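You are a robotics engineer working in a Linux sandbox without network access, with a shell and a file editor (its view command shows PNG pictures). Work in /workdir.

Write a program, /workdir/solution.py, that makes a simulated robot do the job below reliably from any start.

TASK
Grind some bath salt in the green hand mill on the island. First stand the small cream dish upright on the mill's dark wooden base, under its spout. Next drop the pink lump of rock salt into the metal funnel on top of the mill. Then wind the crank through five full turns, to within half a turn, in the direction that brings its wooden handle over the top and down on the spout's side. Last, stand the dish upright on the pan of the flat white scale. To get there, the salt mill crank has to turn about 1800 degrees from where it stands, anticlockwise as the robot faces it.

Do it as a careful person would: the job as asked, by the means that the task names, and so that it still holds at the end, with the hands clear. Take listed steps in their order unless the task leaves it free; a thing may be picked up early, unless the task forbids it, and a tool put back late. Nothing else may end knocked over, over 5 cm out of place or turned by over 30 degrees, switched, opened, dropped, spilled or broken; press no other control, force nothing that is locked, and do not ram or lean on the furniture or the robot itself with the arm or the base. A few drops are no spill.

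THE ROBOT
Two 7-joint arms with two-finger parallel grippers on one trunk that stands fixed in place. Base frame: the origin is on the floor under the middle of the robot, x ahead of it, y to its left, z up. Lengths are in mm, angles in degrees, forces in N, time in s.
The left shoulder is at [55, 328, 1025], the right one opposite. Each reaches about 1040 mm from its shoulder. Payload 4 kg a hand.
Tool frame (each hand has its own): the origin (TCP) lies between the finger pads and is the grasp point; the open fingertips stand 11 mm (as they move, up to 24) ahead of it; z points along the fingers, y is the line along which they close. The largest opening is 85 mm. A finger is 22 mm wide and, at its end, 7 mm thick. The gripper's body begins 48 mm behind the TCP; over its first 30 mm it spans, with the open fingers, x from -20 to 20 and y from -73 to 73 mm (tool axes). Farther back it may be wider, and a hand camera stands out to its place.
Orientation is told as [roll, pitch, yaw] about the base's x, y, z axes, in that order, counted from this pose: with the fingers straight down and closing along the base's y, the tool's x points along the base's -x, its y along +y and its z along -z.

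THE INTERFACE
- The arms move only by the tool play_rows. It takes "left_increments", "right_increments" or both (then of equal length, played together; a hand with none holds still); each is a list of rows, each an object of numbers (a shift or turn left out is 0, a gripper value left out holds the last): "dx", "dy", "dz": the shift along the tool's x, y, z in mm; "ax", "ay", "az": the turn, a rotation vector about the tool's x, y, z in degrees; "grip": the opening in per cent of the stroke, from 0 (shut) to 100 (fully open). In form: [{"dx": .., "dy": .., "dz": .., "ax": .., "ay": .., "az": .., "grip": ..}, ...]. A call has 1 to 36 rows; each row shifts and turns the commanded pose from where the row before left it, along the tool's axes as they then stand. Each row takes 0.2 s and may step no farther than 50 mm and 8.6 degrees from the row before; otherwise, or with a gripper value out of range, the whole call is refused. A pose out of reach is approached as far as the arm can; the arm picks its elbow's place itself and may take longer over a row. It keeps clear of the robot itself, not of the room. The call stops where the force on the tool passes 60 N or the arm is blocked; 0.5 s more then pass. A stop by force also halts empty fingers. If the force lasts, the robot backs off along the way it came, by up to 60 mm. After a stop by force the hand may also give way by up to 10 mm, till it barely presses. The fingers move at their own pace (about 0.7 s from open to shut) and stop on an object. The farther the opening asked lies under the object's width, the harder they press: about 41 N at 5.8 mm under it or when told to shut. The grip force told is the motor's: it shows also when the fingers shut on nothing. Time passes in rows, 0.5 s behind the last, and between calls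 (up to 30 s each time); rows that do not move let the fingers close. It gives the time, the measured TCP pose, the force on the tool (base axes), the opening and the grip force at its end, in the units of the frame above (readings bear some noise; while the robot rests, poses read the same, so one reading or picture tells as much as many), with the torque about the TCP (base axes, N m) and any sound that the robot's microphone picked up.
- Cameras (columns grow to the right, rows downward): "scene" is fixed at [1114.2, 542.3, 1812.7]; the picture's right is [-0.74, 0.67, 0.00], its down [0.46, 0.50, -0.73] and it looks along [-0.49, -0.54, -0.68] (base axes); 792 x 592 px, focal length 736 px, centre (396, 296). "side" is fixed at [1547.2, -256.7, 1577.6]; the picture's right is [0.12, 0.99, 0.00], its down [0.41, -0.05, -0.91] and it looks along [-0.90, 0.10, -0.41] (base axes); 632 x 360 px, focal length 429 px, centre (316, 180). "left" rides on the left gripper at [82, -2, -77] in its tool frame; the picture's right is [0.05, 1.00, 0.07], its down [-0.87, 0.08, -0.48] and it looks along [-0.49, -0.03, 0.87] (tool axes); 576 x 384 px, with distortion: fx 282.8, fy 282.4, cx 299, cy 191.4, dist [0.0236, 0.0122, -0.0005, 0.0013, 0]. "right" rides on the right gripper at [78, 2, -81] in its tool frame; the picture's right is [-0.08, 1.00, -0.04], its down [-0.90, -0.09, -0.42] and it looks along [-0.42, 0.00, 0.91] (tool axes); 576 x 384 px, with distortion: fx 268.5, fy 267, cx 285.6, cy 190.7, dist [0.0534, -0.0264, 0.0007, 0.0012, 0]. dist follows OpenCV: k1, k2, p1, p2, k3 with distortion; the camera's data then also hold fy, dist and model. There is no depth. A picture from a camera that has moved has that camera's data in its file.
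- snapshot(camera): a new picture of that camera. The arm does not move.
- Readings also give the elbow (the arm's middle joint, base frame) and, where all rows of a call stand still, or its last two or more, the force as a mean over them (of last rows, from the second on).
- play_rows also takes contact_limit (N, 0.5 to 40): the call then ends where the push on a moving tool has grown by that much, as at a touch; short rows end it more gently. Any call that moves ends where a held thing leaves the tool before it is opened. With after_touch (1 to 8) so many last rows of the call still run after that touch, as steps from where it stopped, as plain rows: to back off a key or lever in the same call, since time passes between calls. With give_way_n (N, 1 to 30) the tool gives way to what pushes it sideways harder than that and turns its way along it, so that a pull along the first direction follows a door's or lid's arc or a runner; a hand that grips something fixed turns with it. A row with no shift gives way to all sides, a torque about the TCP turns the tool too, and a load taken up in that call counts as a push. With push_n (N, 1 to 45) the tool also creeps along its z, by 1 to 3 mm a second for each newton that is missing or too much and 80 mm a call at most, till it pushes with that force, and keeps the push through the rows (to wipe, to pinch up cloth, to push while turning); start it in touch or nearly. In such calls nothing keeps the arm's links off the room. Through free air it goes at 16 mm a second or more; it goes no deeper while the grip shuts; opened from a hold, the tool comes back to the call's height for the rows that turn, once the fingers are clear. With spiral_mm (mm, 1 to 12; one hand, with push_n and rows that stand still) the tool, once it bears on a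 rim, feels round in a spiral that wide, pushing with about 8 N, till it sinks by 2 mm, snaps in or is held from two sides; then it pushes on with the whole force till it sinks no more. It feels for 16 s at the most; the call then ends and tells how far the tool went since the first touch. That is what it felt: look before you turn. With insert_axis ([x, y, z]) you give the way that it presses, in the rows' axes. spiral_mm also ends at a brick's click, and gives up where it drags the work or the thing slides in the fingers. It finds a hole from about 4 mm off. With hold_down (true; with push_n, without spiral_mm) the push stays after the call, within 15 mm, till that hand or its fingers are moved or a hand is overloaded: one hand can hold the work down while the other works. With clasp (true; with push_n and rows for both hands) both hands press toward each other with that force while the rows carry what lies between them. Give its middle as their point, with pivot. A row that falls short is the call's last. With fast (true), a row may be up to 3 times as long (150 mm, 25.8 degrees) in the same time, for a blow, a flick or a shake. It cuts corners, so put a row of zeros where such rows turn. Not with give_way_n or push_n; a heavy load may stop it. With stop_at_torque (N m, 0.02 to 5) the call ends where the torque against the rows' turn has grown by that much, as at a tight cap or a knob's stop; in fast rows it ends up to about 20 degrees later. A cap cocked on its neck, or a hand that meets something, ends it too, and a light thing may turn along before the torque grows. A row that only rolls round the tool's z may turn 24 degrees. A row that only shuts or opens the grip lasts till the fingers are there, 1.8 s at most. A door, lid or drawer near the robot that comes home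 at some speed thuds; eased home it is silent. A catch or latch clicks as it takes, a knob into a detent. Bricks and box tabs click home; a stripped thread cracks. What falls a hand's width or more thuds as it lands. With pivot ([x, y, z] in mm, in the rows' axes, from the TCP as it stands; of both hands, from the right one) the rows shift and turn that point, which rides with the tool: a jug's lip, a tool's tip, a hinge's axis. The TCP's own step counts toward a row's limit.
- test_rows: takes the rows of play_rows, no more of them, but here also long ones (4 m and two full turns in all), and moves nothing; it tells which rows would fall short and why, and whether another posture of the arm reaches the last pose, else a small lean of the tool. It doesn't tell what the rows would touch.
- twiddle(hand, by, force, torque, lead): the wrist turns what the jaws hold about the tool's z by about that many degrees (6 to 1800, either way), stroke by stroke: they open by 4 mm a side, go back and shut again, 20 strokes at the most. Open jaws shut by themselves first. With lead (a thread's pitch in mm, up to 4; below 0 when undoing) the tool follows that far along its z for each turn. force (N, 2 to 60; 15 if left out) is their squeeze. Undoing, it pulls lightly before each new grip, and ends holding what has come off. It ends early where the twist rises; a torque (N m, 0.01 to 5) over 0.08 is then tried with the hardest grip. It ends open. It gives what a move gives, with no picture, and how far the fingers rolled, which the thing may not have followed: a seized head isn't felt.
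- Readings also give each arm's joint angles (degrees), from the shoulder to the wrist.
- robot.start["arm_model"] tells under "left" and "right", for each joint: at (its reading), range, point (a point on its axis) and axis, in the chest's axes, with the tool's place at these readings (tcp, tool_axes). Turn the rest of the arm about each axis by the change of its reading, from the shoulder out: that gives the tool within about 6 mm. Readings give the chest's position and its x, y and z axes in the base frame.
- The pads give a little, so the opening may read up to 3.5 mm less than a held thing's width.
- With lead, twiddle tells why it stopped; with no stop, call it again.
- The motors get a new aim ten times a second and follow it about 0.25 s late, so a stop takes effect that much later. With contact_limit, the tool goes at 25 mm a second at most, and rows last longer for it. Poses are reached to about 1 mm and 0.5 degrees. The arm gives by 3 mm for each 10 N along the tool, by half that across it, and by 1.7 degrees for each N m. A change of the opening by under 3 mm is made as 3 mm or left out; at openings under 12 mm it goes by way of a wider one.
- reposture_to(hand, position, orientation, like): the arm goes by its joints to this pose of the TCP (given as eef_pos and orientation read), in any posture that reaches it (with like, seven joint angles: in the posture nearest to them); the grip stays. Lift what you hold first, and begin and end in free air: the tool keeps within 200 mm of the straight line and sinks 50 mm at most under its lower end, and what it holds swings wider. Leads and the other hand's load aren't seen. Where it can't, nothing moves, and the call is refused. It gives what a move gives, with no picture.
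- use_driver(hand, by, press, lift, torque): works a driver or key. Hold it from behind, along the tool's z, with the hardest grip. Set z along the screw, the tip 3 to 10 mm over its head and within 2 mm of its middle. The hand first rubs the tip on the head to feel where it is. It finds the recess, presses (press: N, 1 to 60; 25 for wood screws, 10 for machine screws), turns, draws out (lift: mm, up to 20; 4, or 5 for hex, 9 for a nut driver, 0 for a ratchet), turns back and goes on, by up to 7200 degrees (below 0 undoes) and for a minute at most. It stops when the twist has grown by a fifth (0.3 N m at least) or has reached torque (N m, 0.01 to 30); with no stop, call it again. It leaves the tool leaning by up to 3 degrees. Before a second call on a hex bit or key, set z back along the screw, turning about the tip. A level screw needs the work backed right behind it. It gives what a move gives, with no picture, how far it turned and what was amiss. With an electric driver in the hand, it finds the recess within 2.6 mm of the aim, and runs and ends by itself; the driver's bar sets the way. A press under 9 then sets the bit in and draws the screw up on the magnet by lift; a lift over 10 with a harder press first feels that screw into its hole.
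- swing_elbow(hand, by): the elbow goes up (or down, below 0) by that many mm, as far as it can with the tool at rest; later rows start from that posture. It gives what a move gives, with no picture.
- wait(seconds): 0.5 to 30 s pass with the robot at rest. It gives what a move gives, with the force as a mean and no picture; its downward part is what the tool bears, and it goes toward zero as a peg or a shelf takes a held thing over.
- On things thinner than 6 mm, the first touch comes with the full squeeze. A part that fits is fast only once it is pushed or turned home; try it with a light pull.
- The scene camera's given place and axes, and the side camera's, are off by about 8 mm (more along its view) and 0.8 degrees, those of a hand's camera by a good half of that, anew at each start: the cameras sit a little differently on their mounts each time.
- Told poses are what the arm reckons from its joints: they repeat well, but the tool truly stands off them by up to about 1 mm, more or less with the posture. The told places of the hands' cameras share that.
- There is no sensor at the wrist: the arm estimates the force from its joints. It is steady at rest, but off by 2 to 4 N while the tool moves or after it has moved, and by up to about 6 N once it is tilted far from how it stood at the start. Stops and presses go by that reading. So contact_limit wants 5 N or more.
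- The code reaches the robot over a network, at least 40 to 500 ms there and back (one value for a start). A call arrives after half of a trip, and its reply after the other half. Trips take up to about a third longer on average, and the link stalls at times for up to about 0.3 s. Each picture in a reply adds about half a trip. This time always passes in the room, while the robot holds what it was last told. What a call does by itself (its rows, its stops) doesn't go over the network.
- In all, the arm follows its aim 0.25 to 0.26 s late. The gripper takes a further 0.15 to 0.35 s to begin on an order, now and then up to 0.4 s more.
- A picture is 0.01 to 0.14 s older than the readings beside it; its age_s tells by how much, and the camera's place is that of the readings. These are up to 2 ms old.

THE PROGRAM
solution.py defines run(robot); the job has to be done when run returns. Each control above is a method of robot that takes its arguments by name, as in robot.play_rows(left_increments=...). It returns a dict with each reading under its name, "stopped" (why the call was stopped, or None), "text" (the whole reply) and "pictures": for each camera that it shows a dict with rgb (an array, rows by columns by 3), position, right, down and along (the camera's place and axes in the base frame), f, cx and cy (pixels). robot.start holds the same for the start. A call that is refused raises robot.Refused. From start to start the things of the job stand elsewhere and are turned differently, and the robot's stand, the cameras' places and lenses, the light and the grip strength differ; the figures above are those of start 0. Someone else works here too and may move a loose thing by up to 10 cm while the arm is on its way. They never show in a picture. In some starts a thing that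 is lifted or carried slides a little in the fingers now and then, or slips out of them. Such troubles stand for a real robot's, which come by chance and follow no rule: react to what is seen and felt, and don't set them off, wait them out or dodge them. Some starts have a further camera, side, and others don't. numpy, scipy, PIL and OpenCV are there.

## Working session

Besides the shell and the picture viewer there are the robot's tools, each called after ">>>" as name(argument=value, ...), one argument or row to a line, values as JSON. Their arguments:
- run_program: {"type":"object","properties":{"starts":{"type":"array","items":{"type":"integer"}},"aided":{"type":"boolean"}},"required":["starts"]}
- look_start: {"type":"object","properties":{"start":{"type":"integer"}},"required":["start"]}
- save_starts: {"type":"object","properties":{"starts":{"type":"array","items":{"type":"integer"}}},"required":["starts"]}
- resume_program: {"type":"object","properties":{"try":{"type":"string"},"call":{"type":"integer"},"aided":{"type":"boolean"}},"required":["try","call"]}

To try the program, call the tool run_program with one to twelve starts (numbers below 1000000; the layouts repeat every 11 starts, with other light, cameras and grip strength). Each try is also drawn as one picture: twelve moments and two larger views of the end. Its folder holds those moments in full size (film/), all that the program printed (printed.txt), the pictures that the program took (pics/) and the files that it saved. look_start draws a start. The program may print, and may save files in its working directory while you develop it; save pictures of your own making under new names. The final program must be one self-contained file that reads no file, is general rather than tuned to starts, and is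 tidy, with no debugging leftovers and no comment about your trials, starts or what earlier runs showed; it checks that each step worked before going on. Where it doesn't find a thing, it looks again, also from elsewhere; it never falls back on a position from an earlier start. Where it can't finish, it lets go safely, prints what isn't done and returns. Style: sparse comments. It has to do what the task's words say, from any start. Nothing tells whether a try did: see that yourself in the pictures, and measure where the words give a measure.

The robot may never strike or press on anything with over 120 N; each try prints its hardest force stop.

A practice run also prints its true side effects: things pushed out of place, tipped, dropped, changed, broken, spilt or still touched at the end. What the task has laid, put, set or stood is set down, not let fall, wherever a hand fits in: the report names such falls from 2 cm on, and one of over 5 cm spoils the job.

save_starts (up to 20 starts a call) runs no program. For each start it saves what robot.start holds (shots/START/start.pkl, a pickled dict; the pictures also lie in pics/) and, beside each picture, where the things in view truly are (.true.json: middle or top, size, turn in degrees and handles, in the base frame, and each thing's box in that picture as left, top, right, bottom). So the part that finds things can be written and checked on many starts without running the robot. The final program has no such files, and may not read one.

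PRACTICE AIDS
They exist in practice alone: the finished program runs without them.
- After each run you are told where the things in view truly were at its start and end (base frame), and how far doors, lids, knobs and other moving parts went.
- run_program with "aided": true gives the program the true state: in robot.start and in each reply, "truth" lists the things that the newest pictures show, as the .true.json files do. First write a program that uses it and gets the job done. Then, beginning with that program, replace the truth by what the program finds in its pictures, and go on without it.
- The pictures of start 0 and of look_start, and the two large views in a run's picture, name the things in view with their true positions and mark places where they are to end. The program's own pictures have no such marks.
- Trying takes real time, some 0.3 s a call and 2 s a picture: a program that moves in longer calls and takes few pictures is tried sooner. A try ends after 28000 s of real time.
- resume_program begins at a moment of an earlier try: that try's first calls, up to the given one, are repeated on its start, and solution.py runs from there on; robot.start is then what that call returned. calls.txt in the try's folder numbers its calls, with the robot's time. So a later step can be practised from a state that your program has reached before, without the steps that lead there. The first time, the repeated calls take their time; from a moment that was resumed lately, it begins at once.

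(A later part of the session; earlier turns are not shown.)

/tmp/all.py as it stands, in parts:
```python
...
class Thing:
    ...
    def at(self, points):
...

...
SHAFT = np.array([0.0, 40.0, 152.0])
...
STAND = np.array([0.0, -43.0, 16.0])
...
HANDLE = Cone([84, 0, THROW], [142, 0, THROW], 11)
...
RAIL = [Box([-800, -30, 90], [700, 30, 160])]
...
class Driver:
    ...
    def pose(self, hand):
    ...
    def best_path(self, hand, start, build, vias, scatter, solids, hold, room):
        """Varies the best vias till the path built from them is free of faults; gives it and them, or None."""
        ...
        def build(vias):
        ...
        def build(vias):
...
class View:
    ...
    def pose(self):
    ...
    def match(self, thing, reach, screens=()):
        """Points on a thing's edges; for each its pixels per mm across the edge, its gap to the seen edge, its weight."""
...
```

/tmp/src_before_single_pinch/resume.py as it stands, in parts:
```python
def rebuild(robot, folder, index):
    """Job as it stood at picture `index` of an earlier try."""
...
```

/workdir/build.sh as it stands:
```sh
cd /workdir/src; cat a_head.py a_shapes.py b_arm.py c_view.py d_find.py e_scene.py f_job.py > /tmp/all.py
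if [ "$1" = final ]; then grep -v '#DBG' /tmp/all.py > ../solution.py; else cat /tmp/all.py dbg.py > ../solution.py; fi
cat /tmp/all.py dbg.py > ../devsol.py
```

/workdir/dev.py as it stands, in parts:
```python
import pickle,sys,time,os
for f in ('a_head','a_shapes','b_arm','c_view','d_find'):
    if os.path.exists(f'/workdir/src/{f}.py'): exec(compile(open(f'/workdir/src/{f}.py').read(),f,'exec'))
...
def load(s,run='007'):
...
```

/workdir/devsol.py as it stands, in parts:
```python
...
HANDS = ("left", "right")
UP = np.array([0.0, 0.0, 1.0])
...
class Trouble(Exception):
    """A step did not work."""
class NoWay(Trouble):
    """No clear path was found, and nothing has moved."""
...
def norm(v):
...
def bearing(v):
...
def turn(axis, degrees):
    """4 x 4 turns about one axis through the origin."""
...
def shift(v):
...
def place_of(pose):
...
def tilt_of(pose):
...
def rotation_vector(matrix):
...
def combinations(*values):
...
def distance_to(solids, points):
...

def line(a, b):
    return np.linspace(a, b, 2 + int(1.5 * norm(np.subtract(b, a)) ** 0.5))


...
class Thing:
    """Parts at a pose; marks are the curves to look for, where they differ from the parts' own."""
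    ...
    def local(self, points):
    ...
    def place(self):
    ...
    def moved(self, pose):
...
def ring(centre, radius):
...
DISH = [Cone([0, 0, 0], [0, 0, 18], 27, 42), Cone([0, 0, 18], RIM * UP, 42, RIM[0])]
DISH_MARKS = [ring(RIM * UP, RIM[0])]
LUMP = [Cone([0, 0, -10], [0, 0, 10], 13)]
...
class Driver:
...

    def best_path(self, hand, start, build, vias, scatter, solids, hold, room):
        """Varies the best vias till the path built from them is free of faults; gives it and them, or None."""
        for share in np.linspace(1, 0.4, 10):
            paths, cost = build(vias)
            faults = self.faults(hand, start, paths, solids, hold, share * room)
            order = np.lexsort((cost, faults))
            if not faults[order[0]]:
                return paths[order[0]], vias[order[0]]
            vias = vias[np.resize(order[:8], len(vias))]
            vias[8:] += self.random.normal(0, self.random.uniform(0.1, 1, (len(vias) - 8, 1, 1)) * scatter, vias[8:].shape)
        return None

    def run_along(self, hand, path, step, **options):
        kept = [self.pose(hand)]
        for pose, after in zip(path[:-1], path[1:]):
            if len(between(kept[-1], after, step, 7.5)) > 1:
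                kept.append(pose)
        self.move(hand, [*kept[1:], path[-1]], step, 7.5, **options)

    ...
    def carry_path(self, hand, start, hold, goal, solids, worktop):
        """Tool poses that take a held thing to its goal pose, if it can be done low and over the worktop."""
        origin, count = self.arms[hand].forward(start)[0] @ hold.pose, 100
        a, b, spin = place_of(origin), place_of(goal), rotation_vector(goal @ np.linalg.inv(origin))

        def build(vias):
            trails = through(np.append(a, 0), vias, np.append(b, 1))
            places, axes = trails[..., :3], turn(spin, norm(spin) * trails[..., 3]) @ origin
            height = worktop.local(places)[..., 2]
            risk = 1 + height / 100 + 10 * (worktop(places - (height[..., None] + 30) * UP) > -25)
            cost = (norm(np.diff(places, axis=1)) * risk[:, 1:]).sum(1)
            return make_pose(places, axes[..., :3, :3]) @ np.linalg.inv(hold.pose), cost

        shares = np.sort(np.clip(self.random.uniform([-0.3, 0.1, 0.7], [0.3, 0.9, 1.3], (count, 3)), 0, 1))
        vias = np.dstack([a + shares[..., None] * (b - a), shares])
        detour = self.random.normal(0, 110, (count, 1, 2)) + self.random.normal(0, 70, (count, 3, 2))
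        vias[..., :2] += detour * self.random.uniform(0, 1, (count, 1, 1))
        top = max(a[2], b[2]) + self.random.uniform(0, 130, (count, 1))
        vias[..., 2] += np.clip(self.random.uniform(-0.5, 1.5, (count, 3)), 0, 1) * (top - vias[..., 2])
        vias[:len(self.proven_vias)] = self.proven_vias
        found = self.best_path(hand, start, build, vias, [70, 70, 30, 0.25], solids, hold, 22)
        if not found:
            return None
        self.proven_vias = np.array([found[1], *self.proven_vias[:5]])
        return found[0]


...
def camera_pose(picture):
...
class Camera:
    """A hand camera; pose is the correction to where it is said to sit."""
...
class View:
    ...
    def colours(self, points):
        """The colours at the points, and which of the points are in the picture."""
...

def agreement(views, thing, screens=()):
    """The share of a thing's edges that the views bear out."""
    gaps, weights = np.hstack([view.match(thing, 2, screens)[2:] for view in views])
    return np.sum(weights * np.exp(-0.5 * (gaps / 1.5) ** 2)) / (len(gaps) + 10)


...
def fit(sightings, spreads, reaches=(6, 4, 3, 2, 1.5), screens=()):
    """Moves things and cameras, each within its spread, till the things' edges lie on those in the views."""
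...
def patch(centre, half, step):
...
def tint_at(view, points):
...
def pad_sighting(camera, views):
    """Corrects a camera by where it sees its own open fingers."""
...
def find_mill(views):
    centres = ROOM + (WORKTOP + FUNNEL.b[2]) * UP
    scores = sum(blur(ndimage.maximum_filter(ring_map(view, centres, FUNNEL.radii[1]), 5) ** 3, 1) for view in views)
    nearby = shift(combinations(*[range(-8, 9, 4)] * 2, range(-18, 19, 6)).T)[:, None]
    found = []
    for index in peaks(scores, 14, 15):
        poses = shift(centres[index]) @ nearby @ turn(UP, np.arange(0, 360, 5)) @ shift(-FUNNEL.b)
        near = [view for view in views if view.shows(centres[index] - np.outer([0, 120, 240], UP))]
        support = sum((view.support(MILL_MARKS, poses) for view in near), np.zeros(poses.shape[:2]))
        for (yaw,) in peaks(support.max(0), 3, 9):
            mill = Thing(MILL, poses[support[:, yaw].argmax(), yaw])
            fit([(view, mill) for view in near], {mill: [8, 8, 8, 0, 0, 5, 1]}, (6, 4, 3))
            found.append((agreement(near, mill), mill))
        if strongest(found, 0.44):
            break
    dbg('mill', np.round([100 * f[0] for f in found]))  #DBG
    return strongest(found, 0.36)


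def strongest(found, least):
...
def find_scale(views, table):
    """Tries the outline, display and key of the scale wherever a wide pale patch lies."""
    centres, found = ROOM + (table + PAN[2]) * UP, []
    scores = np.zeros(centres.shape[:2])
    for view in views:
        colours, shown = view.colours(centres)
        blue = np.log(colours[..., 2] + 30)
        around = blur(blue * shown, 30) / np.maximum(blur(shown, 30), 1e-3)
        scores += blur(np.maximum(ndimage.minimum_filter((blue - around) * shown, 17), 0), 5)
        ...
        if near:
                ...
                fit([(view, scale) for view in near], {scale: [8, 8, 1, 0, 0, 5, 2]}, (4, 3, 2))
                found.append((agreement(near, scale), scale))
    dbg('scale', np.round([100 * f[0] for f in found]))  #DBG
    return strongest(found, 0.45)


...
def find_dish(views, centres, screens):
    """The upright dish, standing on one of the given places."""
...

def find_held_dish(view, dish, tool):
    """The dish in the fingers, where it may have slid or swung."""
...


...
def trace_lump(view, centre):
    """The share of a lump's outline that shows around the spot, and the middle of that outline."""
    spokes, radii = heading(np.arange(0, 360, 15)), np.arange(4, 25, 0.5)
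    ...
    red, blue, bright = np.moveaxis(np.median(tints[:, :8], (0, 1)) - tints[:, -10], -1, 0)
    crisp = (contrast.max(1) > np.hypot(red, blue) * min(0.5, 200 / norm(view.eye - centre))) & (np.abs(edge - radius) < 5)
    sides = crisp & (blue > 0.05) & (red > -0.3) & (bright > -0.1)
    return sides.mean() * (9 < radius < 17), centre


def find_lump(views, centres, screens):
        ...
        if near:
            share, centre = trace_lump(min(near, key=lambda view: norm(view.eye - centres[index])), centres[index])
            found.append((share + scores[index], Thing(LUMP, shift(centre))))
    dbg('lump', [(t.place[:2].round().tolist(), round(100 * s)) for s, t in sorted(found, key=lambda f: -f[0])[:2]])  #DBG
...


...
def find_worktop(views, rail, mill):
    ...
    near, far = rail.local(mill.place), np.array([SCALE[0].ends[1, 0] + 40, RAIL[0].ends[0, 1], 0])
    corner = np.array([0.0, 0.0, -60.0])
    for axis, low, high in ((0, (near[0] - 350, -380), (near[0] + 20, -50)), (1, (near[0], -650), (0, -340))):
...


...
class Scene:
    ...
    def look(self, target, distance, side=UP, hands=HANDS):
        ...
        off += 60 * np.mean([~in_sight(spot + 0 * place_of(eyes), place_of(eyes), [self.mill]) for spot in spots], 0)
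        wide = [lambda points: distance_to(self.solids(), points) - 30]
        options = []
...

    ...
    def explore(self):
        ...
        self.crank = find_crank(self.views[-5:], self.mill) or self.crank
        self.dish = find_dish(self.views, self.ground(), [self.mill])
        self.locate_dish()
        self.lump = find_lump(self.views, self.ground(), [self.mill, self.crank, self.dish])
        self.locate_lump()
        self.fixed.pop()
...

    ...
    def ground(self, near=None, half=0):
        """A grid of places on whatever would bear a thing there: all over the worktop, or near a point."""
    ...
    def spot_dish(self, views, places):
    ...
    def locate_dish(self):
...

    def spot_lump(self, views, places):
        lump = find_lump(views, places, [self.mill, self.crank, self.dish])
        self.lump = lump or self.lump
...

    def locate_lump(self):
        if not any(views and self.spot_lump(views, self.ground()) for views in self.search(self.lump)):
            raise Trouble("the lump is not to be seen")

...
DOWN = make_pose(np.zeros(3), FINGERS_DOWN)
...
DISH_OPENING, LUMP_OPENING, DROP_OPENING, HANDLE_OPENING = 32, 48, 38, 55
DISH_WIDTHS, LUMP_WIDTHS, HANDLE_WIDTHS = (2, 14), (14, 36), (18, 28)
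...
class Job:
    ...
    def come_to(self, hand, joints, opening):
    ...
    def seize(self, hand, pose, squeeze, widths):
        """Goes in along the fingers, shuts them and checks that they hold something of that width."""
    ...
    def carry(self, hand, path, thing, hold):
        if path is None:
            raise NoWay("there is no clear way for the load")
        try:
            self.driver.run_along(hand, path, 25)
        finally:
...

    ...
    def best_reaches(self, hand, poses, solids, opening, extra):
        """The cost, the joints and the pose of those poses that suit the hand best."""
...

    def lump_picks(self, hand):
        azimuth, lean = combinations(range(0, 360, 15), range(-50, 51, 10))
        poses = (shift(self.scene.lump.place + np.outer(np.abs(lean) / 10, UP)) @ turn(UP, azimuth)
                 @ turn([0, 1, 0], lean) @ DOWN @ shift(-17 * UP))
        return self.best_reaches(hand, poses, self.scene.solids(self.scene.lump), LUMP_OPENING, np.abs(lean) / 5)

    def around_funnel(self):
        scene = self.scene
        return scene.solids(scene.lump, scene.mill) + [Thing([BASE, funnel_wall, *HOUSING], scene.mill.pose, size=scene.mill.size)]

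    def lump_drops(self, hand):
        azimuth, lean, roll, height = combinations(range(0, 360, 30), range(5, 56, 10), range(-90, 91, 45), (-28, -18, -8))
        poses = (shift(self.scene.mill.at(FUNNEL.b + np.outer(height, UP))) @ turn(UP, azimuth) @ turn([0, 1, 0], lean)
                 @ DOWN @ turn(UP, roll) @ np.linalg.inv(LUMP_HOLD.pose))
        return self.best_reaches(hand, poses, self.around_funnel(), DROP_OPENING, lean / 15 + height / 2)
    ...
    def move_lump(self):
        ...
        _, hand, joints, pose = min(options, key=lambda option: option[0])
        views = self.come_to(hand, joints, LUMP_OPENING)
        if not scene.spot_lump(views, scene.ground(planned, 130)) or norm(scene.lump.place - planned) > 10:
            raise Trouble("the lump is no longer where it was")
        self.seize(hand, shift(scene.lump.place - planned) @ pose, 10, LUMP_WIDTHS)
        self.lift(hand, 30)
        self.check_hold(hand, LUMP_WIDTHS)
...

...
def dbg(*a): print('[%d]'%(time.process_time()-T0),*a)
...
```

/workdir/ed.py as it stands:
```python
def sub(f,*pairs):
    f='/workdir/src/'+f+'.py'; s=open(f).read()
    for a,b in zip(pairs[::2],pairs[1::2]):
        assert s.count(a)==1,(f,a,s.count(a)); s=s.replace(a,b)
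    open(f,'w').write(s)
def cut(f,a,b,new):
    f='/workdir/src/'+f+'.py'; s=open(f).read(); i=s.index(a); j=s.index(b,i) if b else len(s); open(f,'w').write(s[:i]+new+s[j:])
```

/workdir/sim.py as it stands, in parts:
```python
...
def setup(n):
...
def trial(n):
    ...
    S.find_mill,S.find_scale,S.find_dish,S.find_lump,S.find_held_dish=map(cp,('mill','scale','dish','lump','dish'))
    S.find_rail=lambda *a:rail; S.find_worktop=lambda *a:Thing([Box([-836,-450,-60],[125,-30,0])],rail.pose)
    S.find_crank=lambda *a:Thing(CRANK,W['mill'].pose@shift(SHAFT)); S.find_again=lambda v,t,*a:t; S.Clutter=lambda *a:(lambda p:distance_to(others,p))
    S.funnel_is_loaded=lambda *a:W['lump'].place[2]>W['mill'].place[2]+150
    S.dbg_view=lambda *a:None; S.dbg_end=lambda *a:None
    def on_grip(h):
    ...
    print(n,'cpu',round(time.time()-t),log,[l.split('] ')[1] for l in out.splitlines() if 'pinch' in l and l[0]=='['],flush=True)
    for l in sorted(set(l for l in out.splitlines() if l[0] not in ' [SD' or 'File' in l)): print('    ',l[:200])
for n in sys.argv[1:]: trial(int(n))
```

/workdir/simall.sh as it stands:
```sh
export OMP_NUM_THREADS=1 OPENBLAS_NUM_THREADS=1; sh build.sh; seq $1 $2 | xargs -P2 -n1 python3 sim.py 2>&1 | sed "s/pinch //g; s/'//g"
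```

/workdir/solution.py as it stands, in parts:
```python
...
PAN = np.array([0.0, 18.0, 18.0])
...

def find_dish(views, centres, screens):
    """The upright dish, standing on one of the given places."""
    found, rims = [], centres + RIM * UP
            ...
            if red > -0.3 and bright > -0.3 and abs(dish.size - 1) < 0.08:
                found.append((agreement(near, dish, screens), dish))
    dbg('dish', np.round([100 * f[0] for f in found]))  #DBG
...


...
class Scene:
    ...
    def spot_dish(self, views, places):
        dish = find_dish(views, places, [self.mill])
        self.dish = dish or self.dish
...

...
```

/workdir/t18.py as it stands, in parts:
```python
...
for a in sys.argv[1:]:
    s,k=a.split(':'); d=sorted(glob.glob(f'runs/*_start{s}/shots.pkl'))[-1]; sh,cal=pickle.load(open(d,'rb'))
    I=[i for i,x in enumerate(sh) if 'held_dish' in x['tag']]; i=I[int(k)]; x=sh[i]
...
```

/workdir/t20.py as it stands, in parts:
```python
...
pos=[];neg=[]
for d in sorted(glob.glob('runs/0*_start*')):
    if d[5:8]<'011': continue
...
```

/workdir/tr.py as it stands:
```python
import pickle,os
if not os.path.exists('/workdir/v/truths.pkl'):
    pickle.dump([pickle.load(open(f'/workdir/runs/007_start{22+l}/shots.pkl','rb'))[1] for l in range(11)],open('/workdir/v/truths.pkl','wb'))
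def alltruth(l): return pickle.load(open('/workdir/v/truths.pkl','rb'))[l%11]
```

```bash
cd /workdir && export OMP_NUM_THREADS=1 OPENBLAS_NUM_THREADS=1; python3 - <<'E'
from ed import *
sub('d_find','''    """The share of a lump's outline that shows around the spot, and the middle of that outline."""''',
'''    """The middle of a lump-sized outline around the spot, the share of it that shows, and the share that shows pink."""''',
'''    crisp = (contrast.max(1) > np.hypot(red, blue) * min(0.5, 200 / norm(view.eye - centre))) & (np.abs(edge - radius) < 5)
    sides = crisp & (blue > 0.05) & (red > -0.3) & (bright > -0.1)
    return sides.mean() * (9 < radius < 17), centre
''','''    outline = contrast.max(1) * (np.abs(edge - radius) < 5) * (9 < radius < 17)
    crisp = outline > np.hypot(red, blue) * min(0.5, 200 / norm(view.eye - centre))
    return centre, np.mean(outline > 0.07), np.mean(crisp & (blue > 0.05) & (red > -0.3) & (bright > -0.1))
''','''            share, centre = trace_lump(min(near, key=lambda view: norm(view.eye - centres[index])), centres[index])
            found.append((share + scores[index], Thing(LUMP, shift(centre))))''',
'''            centre, _, pink = trace_lump(min(near, key=lambda view: norm(view.eye - centres[index])), centres[index])
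            found.append((pink + scores[index], Thing(LUMP, shift(centre))))''')
sub('e_scene','''    def spot_lump(self, views, places):
        lump = find_lump(views, places, [self.mill, self.crank, self.dish])''','''    def spot_lump(self, views):
        lump = find_lump(views, self.ground(), [self.mill, self.crank, self.dish])''',
'self.spot_lump(views, self.ground())','self.spot_lump(views)',
'''        self.dish = find_dish(self.views, self.ground(), [self.mill])
        self.locate_dish()
        self.lump = find_lump(self.views, self.ground(), [self.mill, self.crank, self.dish])
''','''        self.spot_dish(self.views, self.ground())
        self.locate_dish()
        self.spot_lump(self.views)
''')
sub('f_job','''        views = self.come_to(hand, joints, LUMP_OPENING)
        if not scene.spot_lump(views, scene.ground(planned, 130)) or norm(scene.lump.place - planned) > 10:
            raise Trouble("the lump is no longer where it was")
        self.seize(hand, shift(scene.lump.place - planned) @ pose, 10, LUMP_WIDTHS)
''','''        centre, outline, _ = trace_lump(*self.come_to(hand, joints, LUMP_OPENING), planned)
        if outline < 0.6 or norm(centre - planned) > 10:
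            raise Trouble("the lump is no longer where it was")
        self.seize(hand, shift(centre - planned) @ pose, 10, LUMP_WIDTHS)
''')
cut('f_job','    def lump_picks(','    def around_funnel','''    def lump_picks(self, hand):
        """Grips on the lump; where it lies against something, they may cut into the margin drawn round that."""
        scene = self.scene
        azimuth, lean, aside = combinations(range(0, 360, 15), range(-50, 51, 10), (-6, 0, 6))
        poses = (shift(scene.lump.place + np.outer(np.abs(lean) / 10, UP)) @ turn(UP, azimuth)
                 @ shift(np.outer(aside, [1, 0, 0])) @ turn([0, 1, 0], lean) @ DOWN @ shift(-17 * UP))
        for leeway in (0, 6, 12, 18):
            solids = scene.solids(scene.lump, scene.clutter) + [grown([scene.clutter], -leeway)]
            picks = self.best_reaches(hand, poses, solids, LUMP_OPENING, np.abs(lean) / 5 + np.abs(aside) / 2 + leeway)
            if picks:
                break
        return picks

''')
sub('a_shapes','''def line(a, b):''','''def grown(solids, margin):
    return lambda points: distance_to(solids, points) - margin


def line(a, b):''')
sub('e_scene','wide = [lambda points: distance_to(self.solids(), points) - 30]','wide = [grown(self.solids(), 30)]')
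sub('f_job','''            raise NoWay("there is no clear way for the load")
''','''            raise NoWay("there is no clear way for the load")
        dbg_path(self.scene, path @ hold.pose)  #DBG
''')
open('src/dbg.py','a').write('''def dbg_path(s,p):
    l=s.worktop.local(place_of(p)); lo=s.worktop.parts[0].ends[0]; w=norm(np.diff(l,axis=0))
    dbg('way len %d high %d/%d inland %d'%(w.sum(),(l[1:,2]@w)/w.sum(),l[:,2].max(),(l[:,:2]-lo[:2]).min()))
''')
E
cat > ways.sh <<'E'
for n in $(seq $1 $2); do echo -n "$n "; grep '\] way' /tmp/sim$n.txt | sed -E 's/^\[[0-9]*\] way//' | tr '\n' ';'; echo; done
E
sh simall.sh 0 10 | cut -c1-22 | tr '\n' ' '; echo; sh ways.sh 0 10
cat > t21.py <<'E'
import sys,io,contextlib,pickle
from devsol import *
exec(open('src/resume.py').read())
folder='018_start2'
sh,_=pickle.load(open(f'runs/{folder}/shots.pkl','rb'))
class R: start=pickle.load(open('/workdir/shots/0/start.pkl','rb'))
with contextlib.redirect_stdout(io.StringIO()): job=rebuild(R,folder,len(sh)-1)
print(job.scene.lump.place, job.scene.clutter(job.scene.lump.place[None]))
for h in HANDS:
    for c,q,p in job.lump_picks(h)[:2]: print(h,round(c,1),place_of(p),round(bearing(p[:3,1])),round(180-tilt_of(p)))
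E
python3 t21.py
```

```text
1 cpu 6 {gap: 8.0, fal Traceback (most recent   File "/workdir/sim.p     for n in sys.argv[                          File "/workdir/sim.p     for l in sorted(se                     ~~   File "/workdir/sim.p     for l in sorted(se                        IndexError: string ind 0 cpu 6 {gap: 7.8, fal Traceback (most recent   File "/workdir/sim.p     for n in sys.argv[                          File "/workdir/sim.p     for l in sorted(se                     ~~   File "/workdir/sim.p     for l in sorted(se                        IndexError: string ind 2 cpu 5 {gap: 7.8, fal Traceback (most recent   File "/workdir/sim.p     for n in sys.argv[                          File "/workdir/sim.p     for l in sorted(se                     ~~   File "/workdir/sim.p     for l in sorted(se                        IndexError: string ind 3 cpu 6 {gap: 8.6, fal Traceback (most recent   File "/workdir/sim.p     for n in sys.argv[                          File "/workdir/sim.p     for l in sorted(se                     ~~   File "/workdir/sim.p     for l in sorted(se                        IndexError: string ind 4 cpu 5 {gap: 7.8, fal Traceback (most recent   File "/workdir/sim.p     for n in sys.argv[                          File "/workdir/sim.p     for l in sorted(se                     ~~   File "/workdir/sim.p     for l in sorted(se                        IndexError: string ind 5 cpu 5 {gap: 7.8, fal Traceback (most recent   File "/workdir/sim.p     for n in sys.argv[                          File "/workdir/sim.p     for l in sorted(se                     ~~   File "/workdir/sim.p     for l in sorted(se                        IndexError: string ind 7 cpu 6 {gap: 7.9, fal Traceback (most recent   File "/workdir/sim.p     for n in sys.argv[                          File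 "/workdir/sim.p     for l in sorted(se                     ~~   File "/workdir/sim.p     for l in sorted(se                        IndexError: string ind 6 cpu 6 {gap: 8.3, fal Traceback (most recent   File "/workdir/sim.p     for n in sys.argv[                          File "/workdir/sim.p     for l in sorted(se                     ~~   File "/workdir/sim.p     for l in sorted(se                        IndexError: string ind 8 cpu 6 {gap: 7.8, fal Traceback (most recent   File "/workdir/sim.p     for n in sys.argv[                          File "/workdir/sim.p     for l in sorted(se                     ~~   File "/workdir/sim.p     for l in sorted(se                        IndexError: string ind 9 cpu 6 {gap: 8.2, fal Traceback (most recent   File "/workdir/sim.p     for n in sys.argv[                          File "/workdir/sim.p     for l in sorted(se                     ~~   File "/workdir/sim.p     for l in sorted(se                        IndexError: string ind 10 cpu 6 {gap: 7.8, fa Traceback (most recent   File "/workdir/sim.p     for n in sys.argv[                          File "/workdir/sim.p     for l in sorted(se                     ~~   File "/workdir/sim.p     for l in sorted(se                        IndexError: string ind 
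0  len 608 high 47/66 inland -24;
1  len 464 high 40/49 inland 46;
2  len 399 high 41/63 inland -15;
3  len 1007 high 84/120 inland -126;
4  len 253 high 50/67 inland 52;
5  len 192 high 36/40 inland 67;
6  len 656 high 41/49 inland -96;
7  len 375 high 34/43 inland 47;
8  len 494 high 39/63 inland 18;
9  len 309 high 38/46 inland 44;
10  len 585 high 63/89 inland 6;
[ 480.5 -510.5  900.5] [4.6]
left 32.0 [ 467.1 -497.1  916.4] -135 50
right 20.8 [ 483.4 -511.3  918.2] -105 10
right 21.4 [ 486.2 -512.   918.5] -105 20
```

```bash
cd /workdir && export OMP_NUM_THREADS=1 OPENBLAS_NUM_THREADS=1; sed -i 's/^    S.dbg_view=lambda/    S.trace_lump=lambda v,c:(c,1,1); S.dbg_view=lambda/; s/if l\[0\] not in/if l[:1] not in/' sim.py; sh simall.sh 0 10 | cut -c1-10 | tr '\n' ' '; echo; sh ways.sh 0 10; python3 - <<'E'
from ed import *
cut('b_arm','    def best_path(','    def run_along','''    def best_path(self, hand, start, build, vias, scatter, solids, hold, room, polish=0):
        """Varies the best vias till the path built from them is free of faults, and then for so many rounds more;
        gives the path and the vias, or None."""
        shares = list(np.linspace(0.4, 1, 10))
        while shares:
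            paths, cost = build(vias)
            faults = self.faults(hand, start, paths, solids, hold, shares[-1] * room)
            order = np.lexsort((cost, faults))
            if faults[order[0]]:
                shares.pop()
            elif polish:
                polish, scatter = polish - 1, 0.9 * np.array(scatter)
            else:
                return paths[order[0]], vias[order[0]]
            vias = vias[np.resize(order[:8], len(vias))]
            vias[8:] += self.random.normal(0, self.random.uniform(0.1, 1, (len(vias) - 8, 1, 1)) * scatter, vias[8:].shape)
        return None

''')
sub('b_arm','''            risk = 1 + height / 100 + 10 * (worktop(places - (height[..., None] + 30) * UP) > -25)
''','''            overhang = worktop(places - (height[..., None] + 100) * UP) + 70
            risk = 1 + height / 40 + np.clip(overhang / 7, 0, 15)
''','[70, 70, 30, 0.25], solids, hold, 22)','[70, 70, 30, 0.25], solids, hold, 20, polish=12)')
sub('d_find','corner = np.array([0.0, 0.0, -60.0])','corner = np.array([0.0, 0.0, -200.0])')
E
sed -i 's/Box(\[-836,-450,-60\]/Box([-836,-450,-200]/' sim.py; grep -n 'worktop(' src/[a-f]_*.py | cut -c1-170; sh simall.sh 0 10 | cut -c1-20 | tr '\n' ' '; echo; sh ways.sh 0 10
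```

```text
1 cpu 13 { 0 cpu 14 { 2 cpu 12 { 3 cpu 14 { 4 cpu 13 { 5 cpu 11 { 7 cpu 12 { 6 cpu 16 { 8 cpu 15 { 9 cpu 15 { 10 cpu 14  
0  len 608 high 47/66 inland -24; len 599 high 197/333 inland 76; len 1000 high 75/97 inland -38;
1  len 464 high 40/49 inland 46; len 562 high 217/358 inland 52; len 824 high 87/128 inland 83;
2  len 399 high 41/63 inland -15; len 662 high 232/377 inland 69; len 894 high 87/120 inland 22;
3  len 1007 high 84/120 inland -126; len 524 high 211/350 inland 71; len 1211 high 98/131 inland -200;
4  len 253 high 50/67 inland 52; len 621 high 207/322 inland 36; len 842 high 90/118 inland 111;
5  len 192 high 36/40 inland 67; len 398 high 212/307 inland 113; len 866 high 79/98 inland 96;
6  len 656 high 41/49 inland -96; len 609 high 235/324 inland 11; len 1098 high 118/170 inland -99;
7  len 375 high 34/43 inland 47; len 961 high 183/329 inland -5; len 797 high 84/125 inland 32;
8  len 494 high 39/63 inland 18; len 499 high 215/346 inland 125; len 1254 high 195/397 inland 150;
9  len 309 high 38/46 inland 44; len 469 high 196/312 inland 44; len 911 high 64/100 inland 69;
10  len 585 high 63/89 inland 6; len 541 high 232/313 inland 88; len 843 high 103/131 inland 99;
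src/b_arm.py:272:            overhang = worktop(places - (height[..., None] + 100) * UP) + 70
src/d_find.py:209:def find_worktop(views, rail, mill):
src/d_find.py:238:        unknown = (distance_to(known, cells) > 18) & (worktop(self.ground - 30 * UP) < -15)
src/e_scene.py:91:        self.worktop = find_worktop(self.views, rail, self.mill)
src/e_scene.py:111:        inland = self.worktop(places[:, None] + ring(-30 * UP, 60)).max(-1) < 0
1 cpu 33 {gap: 5.3,  0 cpu 37 {gap: 7.0,  2 cpu 34 {gap: 5.0,  3 cpu 35 {gap: 7.3,  4 cpu 34 {gap: 7.0,  5 cpu 36 {gap: 5.6,  6 cpu 40 {gap: 5.3,  7 cpu 37 {gap: 7.3,  8 cpu 39 {gap: 7.3,  9 cpu 38 {gap: 7.0,  10 cpu 32 {gap: 6.9, 
0  len 493 high 46/57 inland -15; len 482 high 187/300 inland 106; len 996 high 55/75 inland -45;
1  len 445 high 28/44 inland 53; len 476 high 165/298 inland 69; len 828 high 60/97 inland 82;
2  len 264 high 30/40 inland 38; len 516 high 203/298 inland 97; len 837 high 47/74 inland 38;
3  len 463 high 28/47 inland -20; len 405 high 196/299 inland 72; len 957 high 51/82 inland -65;
4  len 234 high 33/41 inland 52; len 494 high 169/293 inland 84; len 711 high 39/46 inland 111;
5  len 189 high 32/38 inland 68; len 392 high 183/308 inland 113; len 793 high 46/74 inland 81;
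6  len 490 high 25/38 inland -36; len 502 high 173/300 inland 72; len 1017 high 78/131 inland -49;
7  len 376 high 27/40 inland 48; len 401 high 199/296 inland 77; len 775 high 46/62 inland 49;
8  len 355 high 38/46 inland 55; len 469 high 227/309 inland 94; len 791 high 72/112 inland 153;
9  len 288 high 28/40 inland 44; len 491 high 156/298 inland 44; len 879 high 43/71 inland 89;
10  len 195 high 34/40 inland 105; len 432 high 202/306 inland 106; len 783 high 46/64 inland 82;
```

```bash
cd /workdir && export OMP_NUM_THREADS=1 OPENBLAS_NUM_THREADS=1; cat > t22.py <<'E'
import sys; a=sys.argv[1:]; sys.argv=sys.argv[:1]
from sim import *
for n in (0,3,6):
    W=setup(n); rail=Thing(RAIL,W['scale'].pose@shift([0,240,0])); lo=np.array([-836,-450,0])
    m=W['mill']; print(n,'inland of: stand',(rail.local(m.at(STAND))-lo)[:2],'column',(rail.local(m.at([30,64,0]))-lo)[:2],'base corners',(rail.local(m.at([[84,99,0],[84,-99,0]]))-lo)[:,1],'handle end',(rail.local(m.at(SHAFT+HANDLE.b))-lo)[:2])
E
python3 t22.py; grep -h SCENE runs/017_start44/printed.txt runs/015_start47/printed.txt runs/017_start50/printed.txt | sed 's/.*)\] //'
```

```text
0 inland of: stand [ 77.2 118.1] column [187.3 103.3] base corners [54.7 27.1] handle end [179.2 -11. ]
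3 inland of: stand [ 76.4 135.1] column [186.3 118.3] base corners [69.  44.9] handle end [176.1   4.2]
6 inland of: stand [47.7 81.1] column [158.6  74. ] base corners [ 28.4 -12.7] handle end [158.4 -40.6]
[-837.6 -454.   -60. ]
[-837.6 -454.   -60. ]
[-837.8 -454.   -60. ]
[-837.8 -454.   -60. ]
[-837.5 -458.   -60. ]
[-837.5 -458.   -60. ]
```

```bash
cd /workdir && cat > marg.sh <<'E'
# detection margins per start
python3 - "$@" <<'P'
import sys,glob,re
for r in sys.argv[1:]:
  for d in sorted(glob.glob(f'runs/{r}_start*')):
    o={}
    for l in open(d+'/printed.txt'):
        m=re.match(r'\[\d+\] (mill|scale|dish|lump|crank|again) ([\[\d].*)',l)
        if not m: continue
        k,t=m.groups()
        if k=='lump': v=[int(x) for x in re.findall(r'\], (\d+)\)',t)]
        elif k in('crank','again'): v=[round(100*float(t.split()[0]))]
        else: v=[int(x) for x in re.findall(r'(\d+)\.',t)]
        o.setdefault(k,[]).append(max(v,default=0))
    print(d[14:],*(f"{k[0]} "+(','.join(map(str,v)) if k in('mill','scale','lump') else ','.join(map(str,sorted(v)[:2]))) for k,v in o.items()),end=' | ')
P
echo
E
sh marg.sh 014 015 017 018
```

```text
36 m 52 s 77 c 48,49 d 67,67 l 130,114,87,114,104 a 34,34 | 38 m 52 s 74 c 46,47 d 72,74 l 120,113,114 a 34,37 | 39 m 53 s 61 c 50,50 d 21,49 l 127,115,115 a 39,47 | 40 m 59 s 79 c 45,45 d 70,79 l 134,115,82,115,94 a 15,15 | 45 m 53 s 40,46 c 40,47 d 50,70 l 121,115,115 a 5,21 | 47 m 42 s 76 c 47,47 d 34,45 l 125,115,96 a 36,39 | 49 m 53 s 68 c 39,44 d 47,59 l 122,111,113 a 32,35 | 51 m 61 s 67 c 46,54 d 42,75 l 135,115,95 a 39,39 | 41 m 50 s 68 c 48,49 d 41,49 l 118,115,115 a 14,37 | 42 m 52 s 66 c 49,51 d 41,41 l 119,115,115 a 49,52 | 43 m 43 s 57 c 47,51 d 43,73 l 129,115,115 a 30,37 | 44 m 58 s 63 c 50,52 d 22,25 l 99,115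,115 a 33,37 | 46 m 51 s 72 c 41,46 d 45,71 l 116,115,114 a 12,29 | 48 m 51 s 70 c 46,46 d 42,66 l 130,115,115 a 49,50 | 50 m 58 s 57 c 52,52 d 35,37 l 120,115,115 a 49,53 | 52 m 58 s 71 c 51,52 d 48,74 l 134,115,115 a 38,46 | 53 m 43 s 63 c 47,48 d 44,74 l 117,115,115 a 49,51 | 54 m 50 s 64 c 49,57 d 46,72 l 132,115,113 a 36,39 | 55 m 52 s 73 c 47,49 d 54,75 l 133,115,115 a 32,37 | 56 m 52 s 78 c 50,51 d 40,41 l 113,113,112 a 29,37 | 0 m 54 s 73 c 49 d 0,17 l 131,115 a 56 | 1 m 51 s 49 c 51,53 d 50,69 l 120,115,91,115,110,115,110,115,115 a 34,39 | 2 m 62 s 74 c 55 d 65,74 l 123,115,113,115,115,115,115,115 a 18,40 | 7 m 53 s 69 c 48 d 70,73 l 119,115,83,114,95,114,82,113,103,115,21,115,21 a 34,42 | 8 m 52 s 76 c 48,52 d 38,39 l 118,115,27,115,102,98,115,115,115 a 37,45 | 9 m 24,24,47 s 65 c 48,54 d 43,71 l 125,115,115,115,115,113,115 a 49,50 | 
```

```bash
cd /workdir && export OMP_NUM_THREADS=1 OPENBLAS_NUM_THREADS=1; grep -hE '\] (scale|mill) ' runs/015_start45/printed.txt runs/018_start1/printed.txt runs/018_start9/printed.txt runs/017_start53/printed.txt | cut -c1-200; cat > pw.py <<'E'
"""pw.py cols scale START:i,j ... : pictures of the latest run of that start"""
import sys,glob,pickle,cv2,numpy as np
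cols,k=int(sys.argv[1]),float(sys.argv[2]); T=[]
for a in sys.argv[3:]:
    s,I=a.split(':'); sh,_=pickle.load(open(sorted(glob.glob(f'runs/*_start{s}/shots.pkl'))[-1],'rb'))
    for i in I.split(','):
        t=cv2.resize(sh[int(i)]['pic']['rgb'],None,fx=k,fy=k,interpolation=cv2.INTER_AREA); cv2.putText(t,f'{s}:{i}',(2,12),0,.45,(0,255,0)); T.append(t)
while len(T)%cols: T.append(0*T[0])
cv2.imwrite('v/a.png',np.vstack([np.hstack(T[i:i+cols]) for i in range(0,len(T),cols)])[...,::-1])
E
python3 pw.py 3 0.72 45:2,4,5 9:2,4,5 9:8,11,14
```

```text
[3] mill [53. 32. 24.]
[6] scale [32. 40. 21. 19. 10. 11. 23. 19. 16. 15. 24. 26. 15. 15. 12. 19.]
[11] scale [34. 46. 17. 20. 20. 19. 10. 11. 16. 15. 24. 26. 15. 15. 12. 19.]
[3] mill [51. 34. 31.]
[6] scale [35. 49. 26. 26. 22. 22. 18. 21. 20. 23. 18. 17. 16. 15. 29. 41.]
[21] mill [15. 10. 11. 11. 10. 13. 12. 12. 13. 18. 17. 11. 10. 10. 10. 19. 12.  9. 17. 14. 17. 10. 11. 12. 24. 21. 20. 18. 16. 12. 10. 11. 11. 19. 18. 13. 19. 18. 19. 22. 20. 22.]
[60] mill [15. 10. 11. 10.  9. 11. 12. 11. 12. 17. 17. 11. 14. 20. 22.  9.  9.  9. 21. 11.  9. 17. 14. 17. 20. 20. 14.  9. 10. 10. 22. 24. 18. 18. 16. 12. 11. 10. 11. 19. 18. 13.]
[67] mill [47. 27. 26.]
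[74] scale [46. 65. 17. 21. 18. 22. 17. 17. 13. 12. 14. 18. 20. 19. 23. 23.]
[20] mill [43. 26. 25. 14. 12. 11. 13. 12. 13. 14. 14. 13. 16. 12.  9. 18. 20. 18. 17. 18. 12. 10. 10. 11. 12. 12. 15. 18. 17. 13. 15. 13. 18. 12. 11. 13. 17. 18. 13. 11. 12. 12.]
[23] scale [47. 63. 21. 18. 19. 19. 17. 20. 18. 19. 17. 17. 29. 30. 24. 23.]
```

View /workdir/v/a.png

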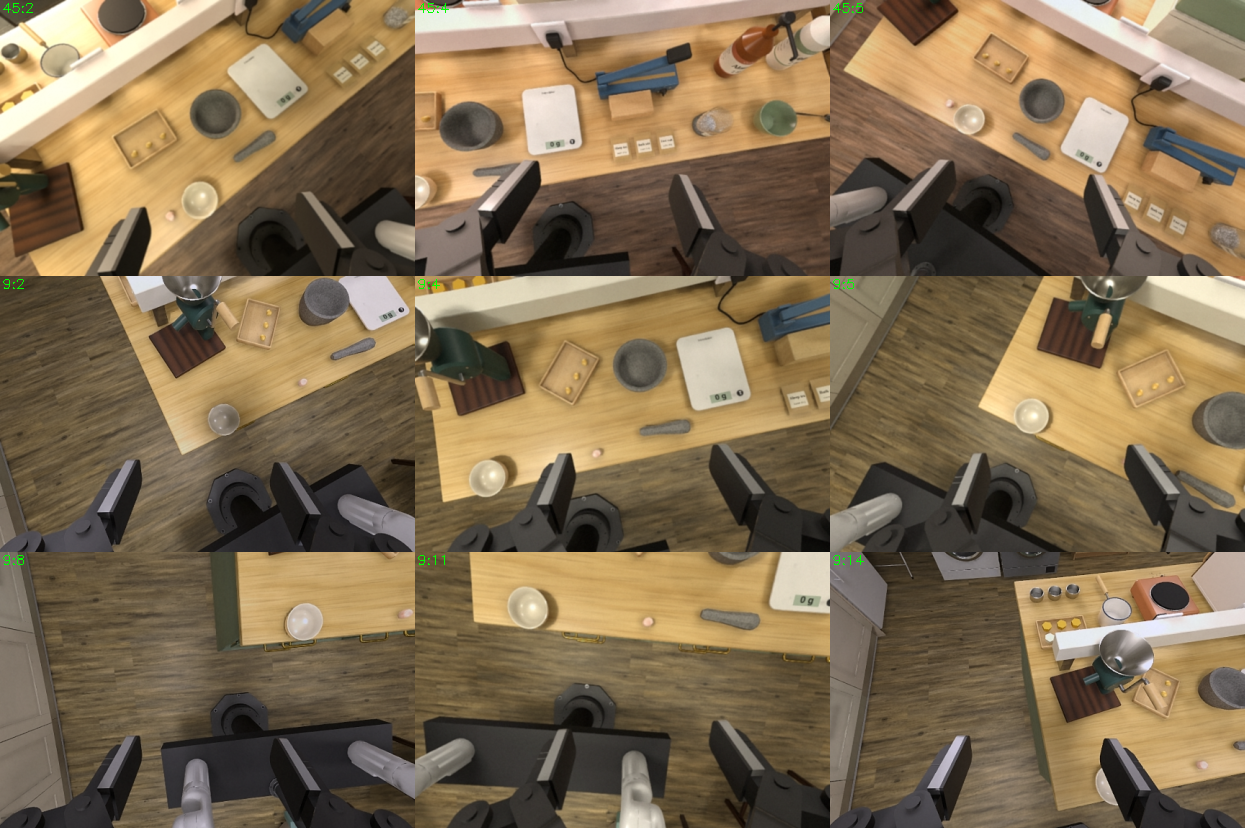

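```bash
cd /workdir && export OMP_NUM_THREADS=1 OPENBLAS_NUM_THREADS=1; python3 - <<'E'
from ed import *
sub('c_view','''def agreement(views, thing, screens=()):
    """The share of a thing's edges that the views bear out."""
    gaps, weights = np.hstack([view.match(thing, 2, screens)[2:] for view in views])
''','''def agreement(views, thing, screens=(), play=0):
    """The share of a thing's edges that the views bear out; with play, each may see it about so many mm elsewhere."""
    matches = []
    for view in views:
        seen = thing.moved(thing.pose)
        if play:
            fit([(view, seen)], {seen: [play, play, 0, 0, 0, 0, 0]}, (4, 2), screens)
        matches.append(view.match(seen, 2, screens)[2:])
    gaps, weights = np.hstack(matches)
''')
sub('d_find','agreement(near, mill)','agreement(near, mill, play=4)','agreement(near, scale)','agreement(near, scale, play=4)')
E
sh build.sh; cat > t23.py <<'E'
import glob,pickle,sys,io,contextlib,re
from devsol import *
for d in sys.argv[1:]:
    sh,cal=pickle.load(open(d+'/shots.pkl','rb')); C={}; V=[]
    for x in sh[:6]:
        c=C.setdefault(x['cam'],Camera(x['pic'],x['tool'])); V.append(View(c,x['pic']['rgb'],camera_pose(x['pic']),x['opening']))
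    for c in C.values(): pad_sighting(c,[v for v in V if v.camera is c])
    T=sh[sum('explore' in x['tag'] for x in sh)]['things']; o=io.StringIO()
    with contextlib.redirect_stdout(o): m=find_mill(V); s=find_scale(V,(m.place if m else place_of(T['mill'][0]))[2])
    a,b=o.getvalue().split('scale'); top=lambda t:','.join(map(str,sorted(map(int,re.findall(r'(\d+)\.',t)))[::-1][:3]))
    e=lambda t,k:f"({norm(t.place-place_of(T[k][0])):.0f}mm {norm(rotation_vector(t.pose@np.linalg.inv(T[k][0]))):.0f})" if t else 'NONE'
    print(d[14:],'m',top(a),e(m,'mill'),'s',top(b),e(s,'scale'),end=' | ',flush=True)
E
ls -d runs/01[4578]_start* | xargs -P2 -n1 python3 t23.py
```

```text
38 m 60,32,26 (7mm 0) s 75,49,32 (5mm 0) | 36 m 59,32,30 (3mm 0) s 77,49,29 (4mm 0) | 40 m 59,36,29 (2mm 1) s 83,49,33 (2mm 0) | 39 m 60,35,34 (3mm 1) s 81,53,32 (3mm 0) | 45 m 56,32,27 (15mm 0) s 64,50,24 (9mm 1) | 47 m 53,28,27 (5mm 1) s 76,49,30 (7mm 0) | 49 m 59,35,24 (6mm 0) s 69,43,25 (6mm 0) | 51 m 62,38,31 (2mm 0) s 83,50,32 (1mm 0) | 41 m 57,34,29 (3mm 0) s 71,51,32 (3mm 0) | 42 m 56,27,26 (6mm 0) s 75,52,31 (3mm 0) | 43 m 54,31,28 (8mm 1) s 79,53,45 (9mm 1) | 44 m 60,36,30 (1mm 0) s 69,48,47 (2mm 0) | 46 m 57,35,28 (3mm 0) s 71,45,33 (6mm 0) | 48 m 58,29,27 (4mm 0) s 82,55,29 (2mm 0) | 50 m 60,39,36 (5mm 0) s 75,50,33 (7mm 0) | 52 m 60,37,31 (6mm 1) s 82,55,31 (7mm 0) | 53 m 53,28,27 (9mm 1) s 79,54,31 (8mm 0) | 54 m 54,29,25 (5mm 1) s 81,54,33 (3mm 0) | 55 m 58,40,35 (4mm 1) s 81,54,27 (7mm 1) | 56 m 59,32,27 (2mm 0) s 81,54,33 (3mm 0) | 0 m 56,42,34 (4mm 1) s 83,54,35 (4mm 0) | 1 m 57,35,32 (4mm 0) s 78,50,38 (1mm 0) | 2 m 64,38,30 (3mm 0) s 73,46,37 (5mm 0) | 7 m 60,37,31 (7mm 1) s 82,49,23 (8mm 0) | 8 m 57,35,31 (3mm 1) s 78,53,35 (7mm 0) | 9 m 24,23,23 NONE s 69,47,35 (2mm 0) | 
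```

```bash
cd /workdir && export OMP_NUM_THREADS=1 OPENBLAS_NUM_THREADS=1; python3 - <<'E'
from ed import *
sub('d_find','strongest(found, 0.44)','strongest(found, 0.5)','strongest(found, 0.36)','strongest(found, 0.43)','strongest(found, 0.45)','strongest(found, 0.52)')
E
sh build.sh; cat > t24.py <<'E'
"""dish on the scale: all views after the last set-down"""
import glob,pickle,sys,io,contextlib,re
from devsol import *
tiles=[]
for d in sorted(glob.glob('runs/0*_start*')):
    if d[5:8]<(sys.argv[1] if len(sys.argv)>1 else '014') or 'Done.' not in open(d+'/printed.txt').read(): continue
    sh,cal=pickle.load(open(d+'/shots.pkl','rb')); i0=max(i for i,x in enumerate(sh) if 'held_dish' in x['tag'])+1
    o=[]
    for x in sh[i0:]:
        c=Camera(x['pic'],x['tool']); c.pose=cal[x['cam']]; v=View(c,x['pic']['rgb'],camera_pose(x['pic']),x['opening'])
        p=place_of(x['things']['dish'][0]); b=io.StringIO()
        with contextlib.redirect_stdout(b): f=find_dish([v],patch(p,40,3),[])
        s=max(map(int,re.findall(r'(\d+)\.',b.getvalue())),default=0)
        dish=Thing(DISH,shift(p),DISH_MARKS); fit([(v,dish)],{dish:[8,8,0,0,0,0,2]},(6,4,3,2))
        t=tint_at(v,dish.at(ring(30*UP,28)))-tint_at(v,dish.at(ring(0*UP,70)))
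        o.append(f"{s}/{round(100*agreement([v],dish))}"+(f"b{t[2]:.2f}" if t[2]<-.25 else ''))
        if s<45:
            im=v.colours(patch(p+40*UP,75,1))[0].clip(0,255).astype(np.uint8); cv2.putText(im,d[14:]+' '+o[-1],(1,10),0,.35,(0,160,0)); tiles.append(im)
    print(d[14:]+':',*o,end=' | ')
while len(tiles)%8: tiles.append(0*tiles[0])
cv2.imwrite('v/a.png',np.vstack([np.hstack(tiles[i:i+8]) for i in range(0,len(tiles),8)])[...,::-1])
E
python3 t24.py
```

```text
39: 50/50 | 45: 50/49 | 47: 36/36 45/45 | 49: 39/47 | 51: 44/42 | 41: 35/21 28/18 35/30 | 42: 41/41 41/41 44/44 | 43: 48/43 | 44: 25/25 20/20 25/25 49/49 | 46: 45/45 | 48: 41/41 | 50: 37/37 37/37 48/46 | 52: 49/49 | 53: 45/44 | 54: 46/45 | 55: 54/54 | 56: 41/42 40/41 51/51 | 1: 50/51 | 8: 41/47 38/38 39/39 49/48 | 9: 39/43 | 
```

View /workdir/v/a.png

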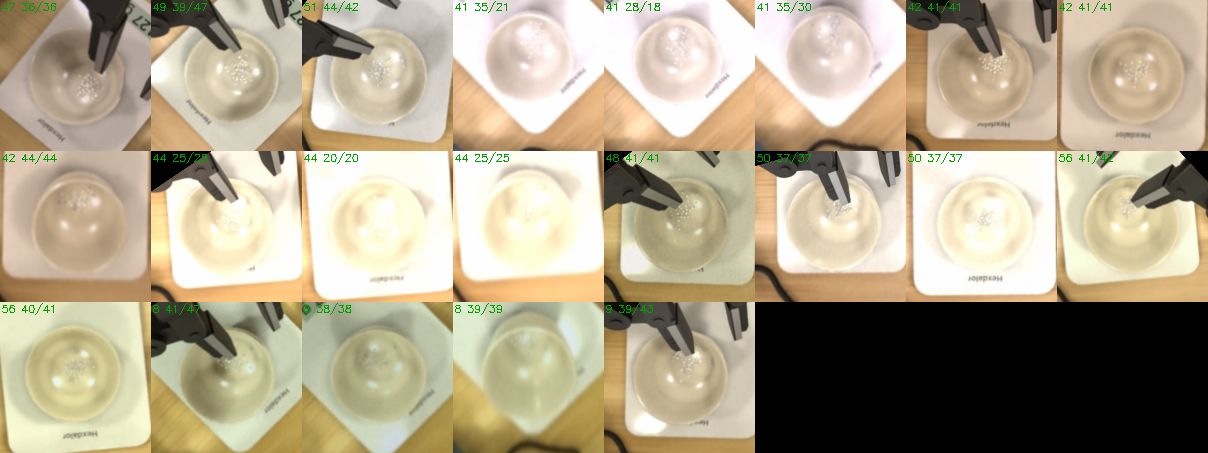

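```bash
cd /workdir && export OMP_NUM_THREADS=1 OPENBLAS_NUM_THREADS=1; python3 - <<'E'
from ed import *
sub('d_find','''def find_dish(views, centres, screens):
    """The upright dish, standing on one of the given places."""''','''def find_dish(views, centres, screens, pan):
    """The upright dish, standing on one of the given places. On the white pan its rim is faint, so its colour counts."""''',
'''                found.append((agreement(near, dish, screens), dish))''','''                cream_on_white = blue < -0.04 and norm(dish.place - pan) < 40
                found.append((agreement(near, dish, screens) + 0.22 * cream_on_white, dish))''')
sub('e_scene','find_dish(views, places, [self.mill])','find_dish(views, places, [self.mill], self.scale.at(PAN))')
E
sh build.sh; sed -i 's/patch(p,40,3),\[\])/patch(p,40,3),[],apply(x["things"]["scale"][0],[PAN])[0])/; s/if s<45:/if s<65:/' t24.py; python3 t24.py; cat src/x3.py >> solution.py
```

```text
39: 50/50 | 45: 72/49 | 47: 58/36 67/45 | 49: 61/47 | 51: 66/42 | 41: 57/21 50/18 57/30 | 42: 63/41 63/41 66/44 | 43: 70/43 | 44: 47/25 42/20 47/25 71/49 | 46: 67/45 | 48: 63/41 | 50: 40/37 59/37 70/46 | 52: 71/49 | 53: 67/44 | 54: 68/45 | 55: 76/54 | 56: 63/42 62/41 73/51 | 1: 72/51 | 8: 63/47 60/38 61/39 71/48 | 9: 61/43 | 
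```

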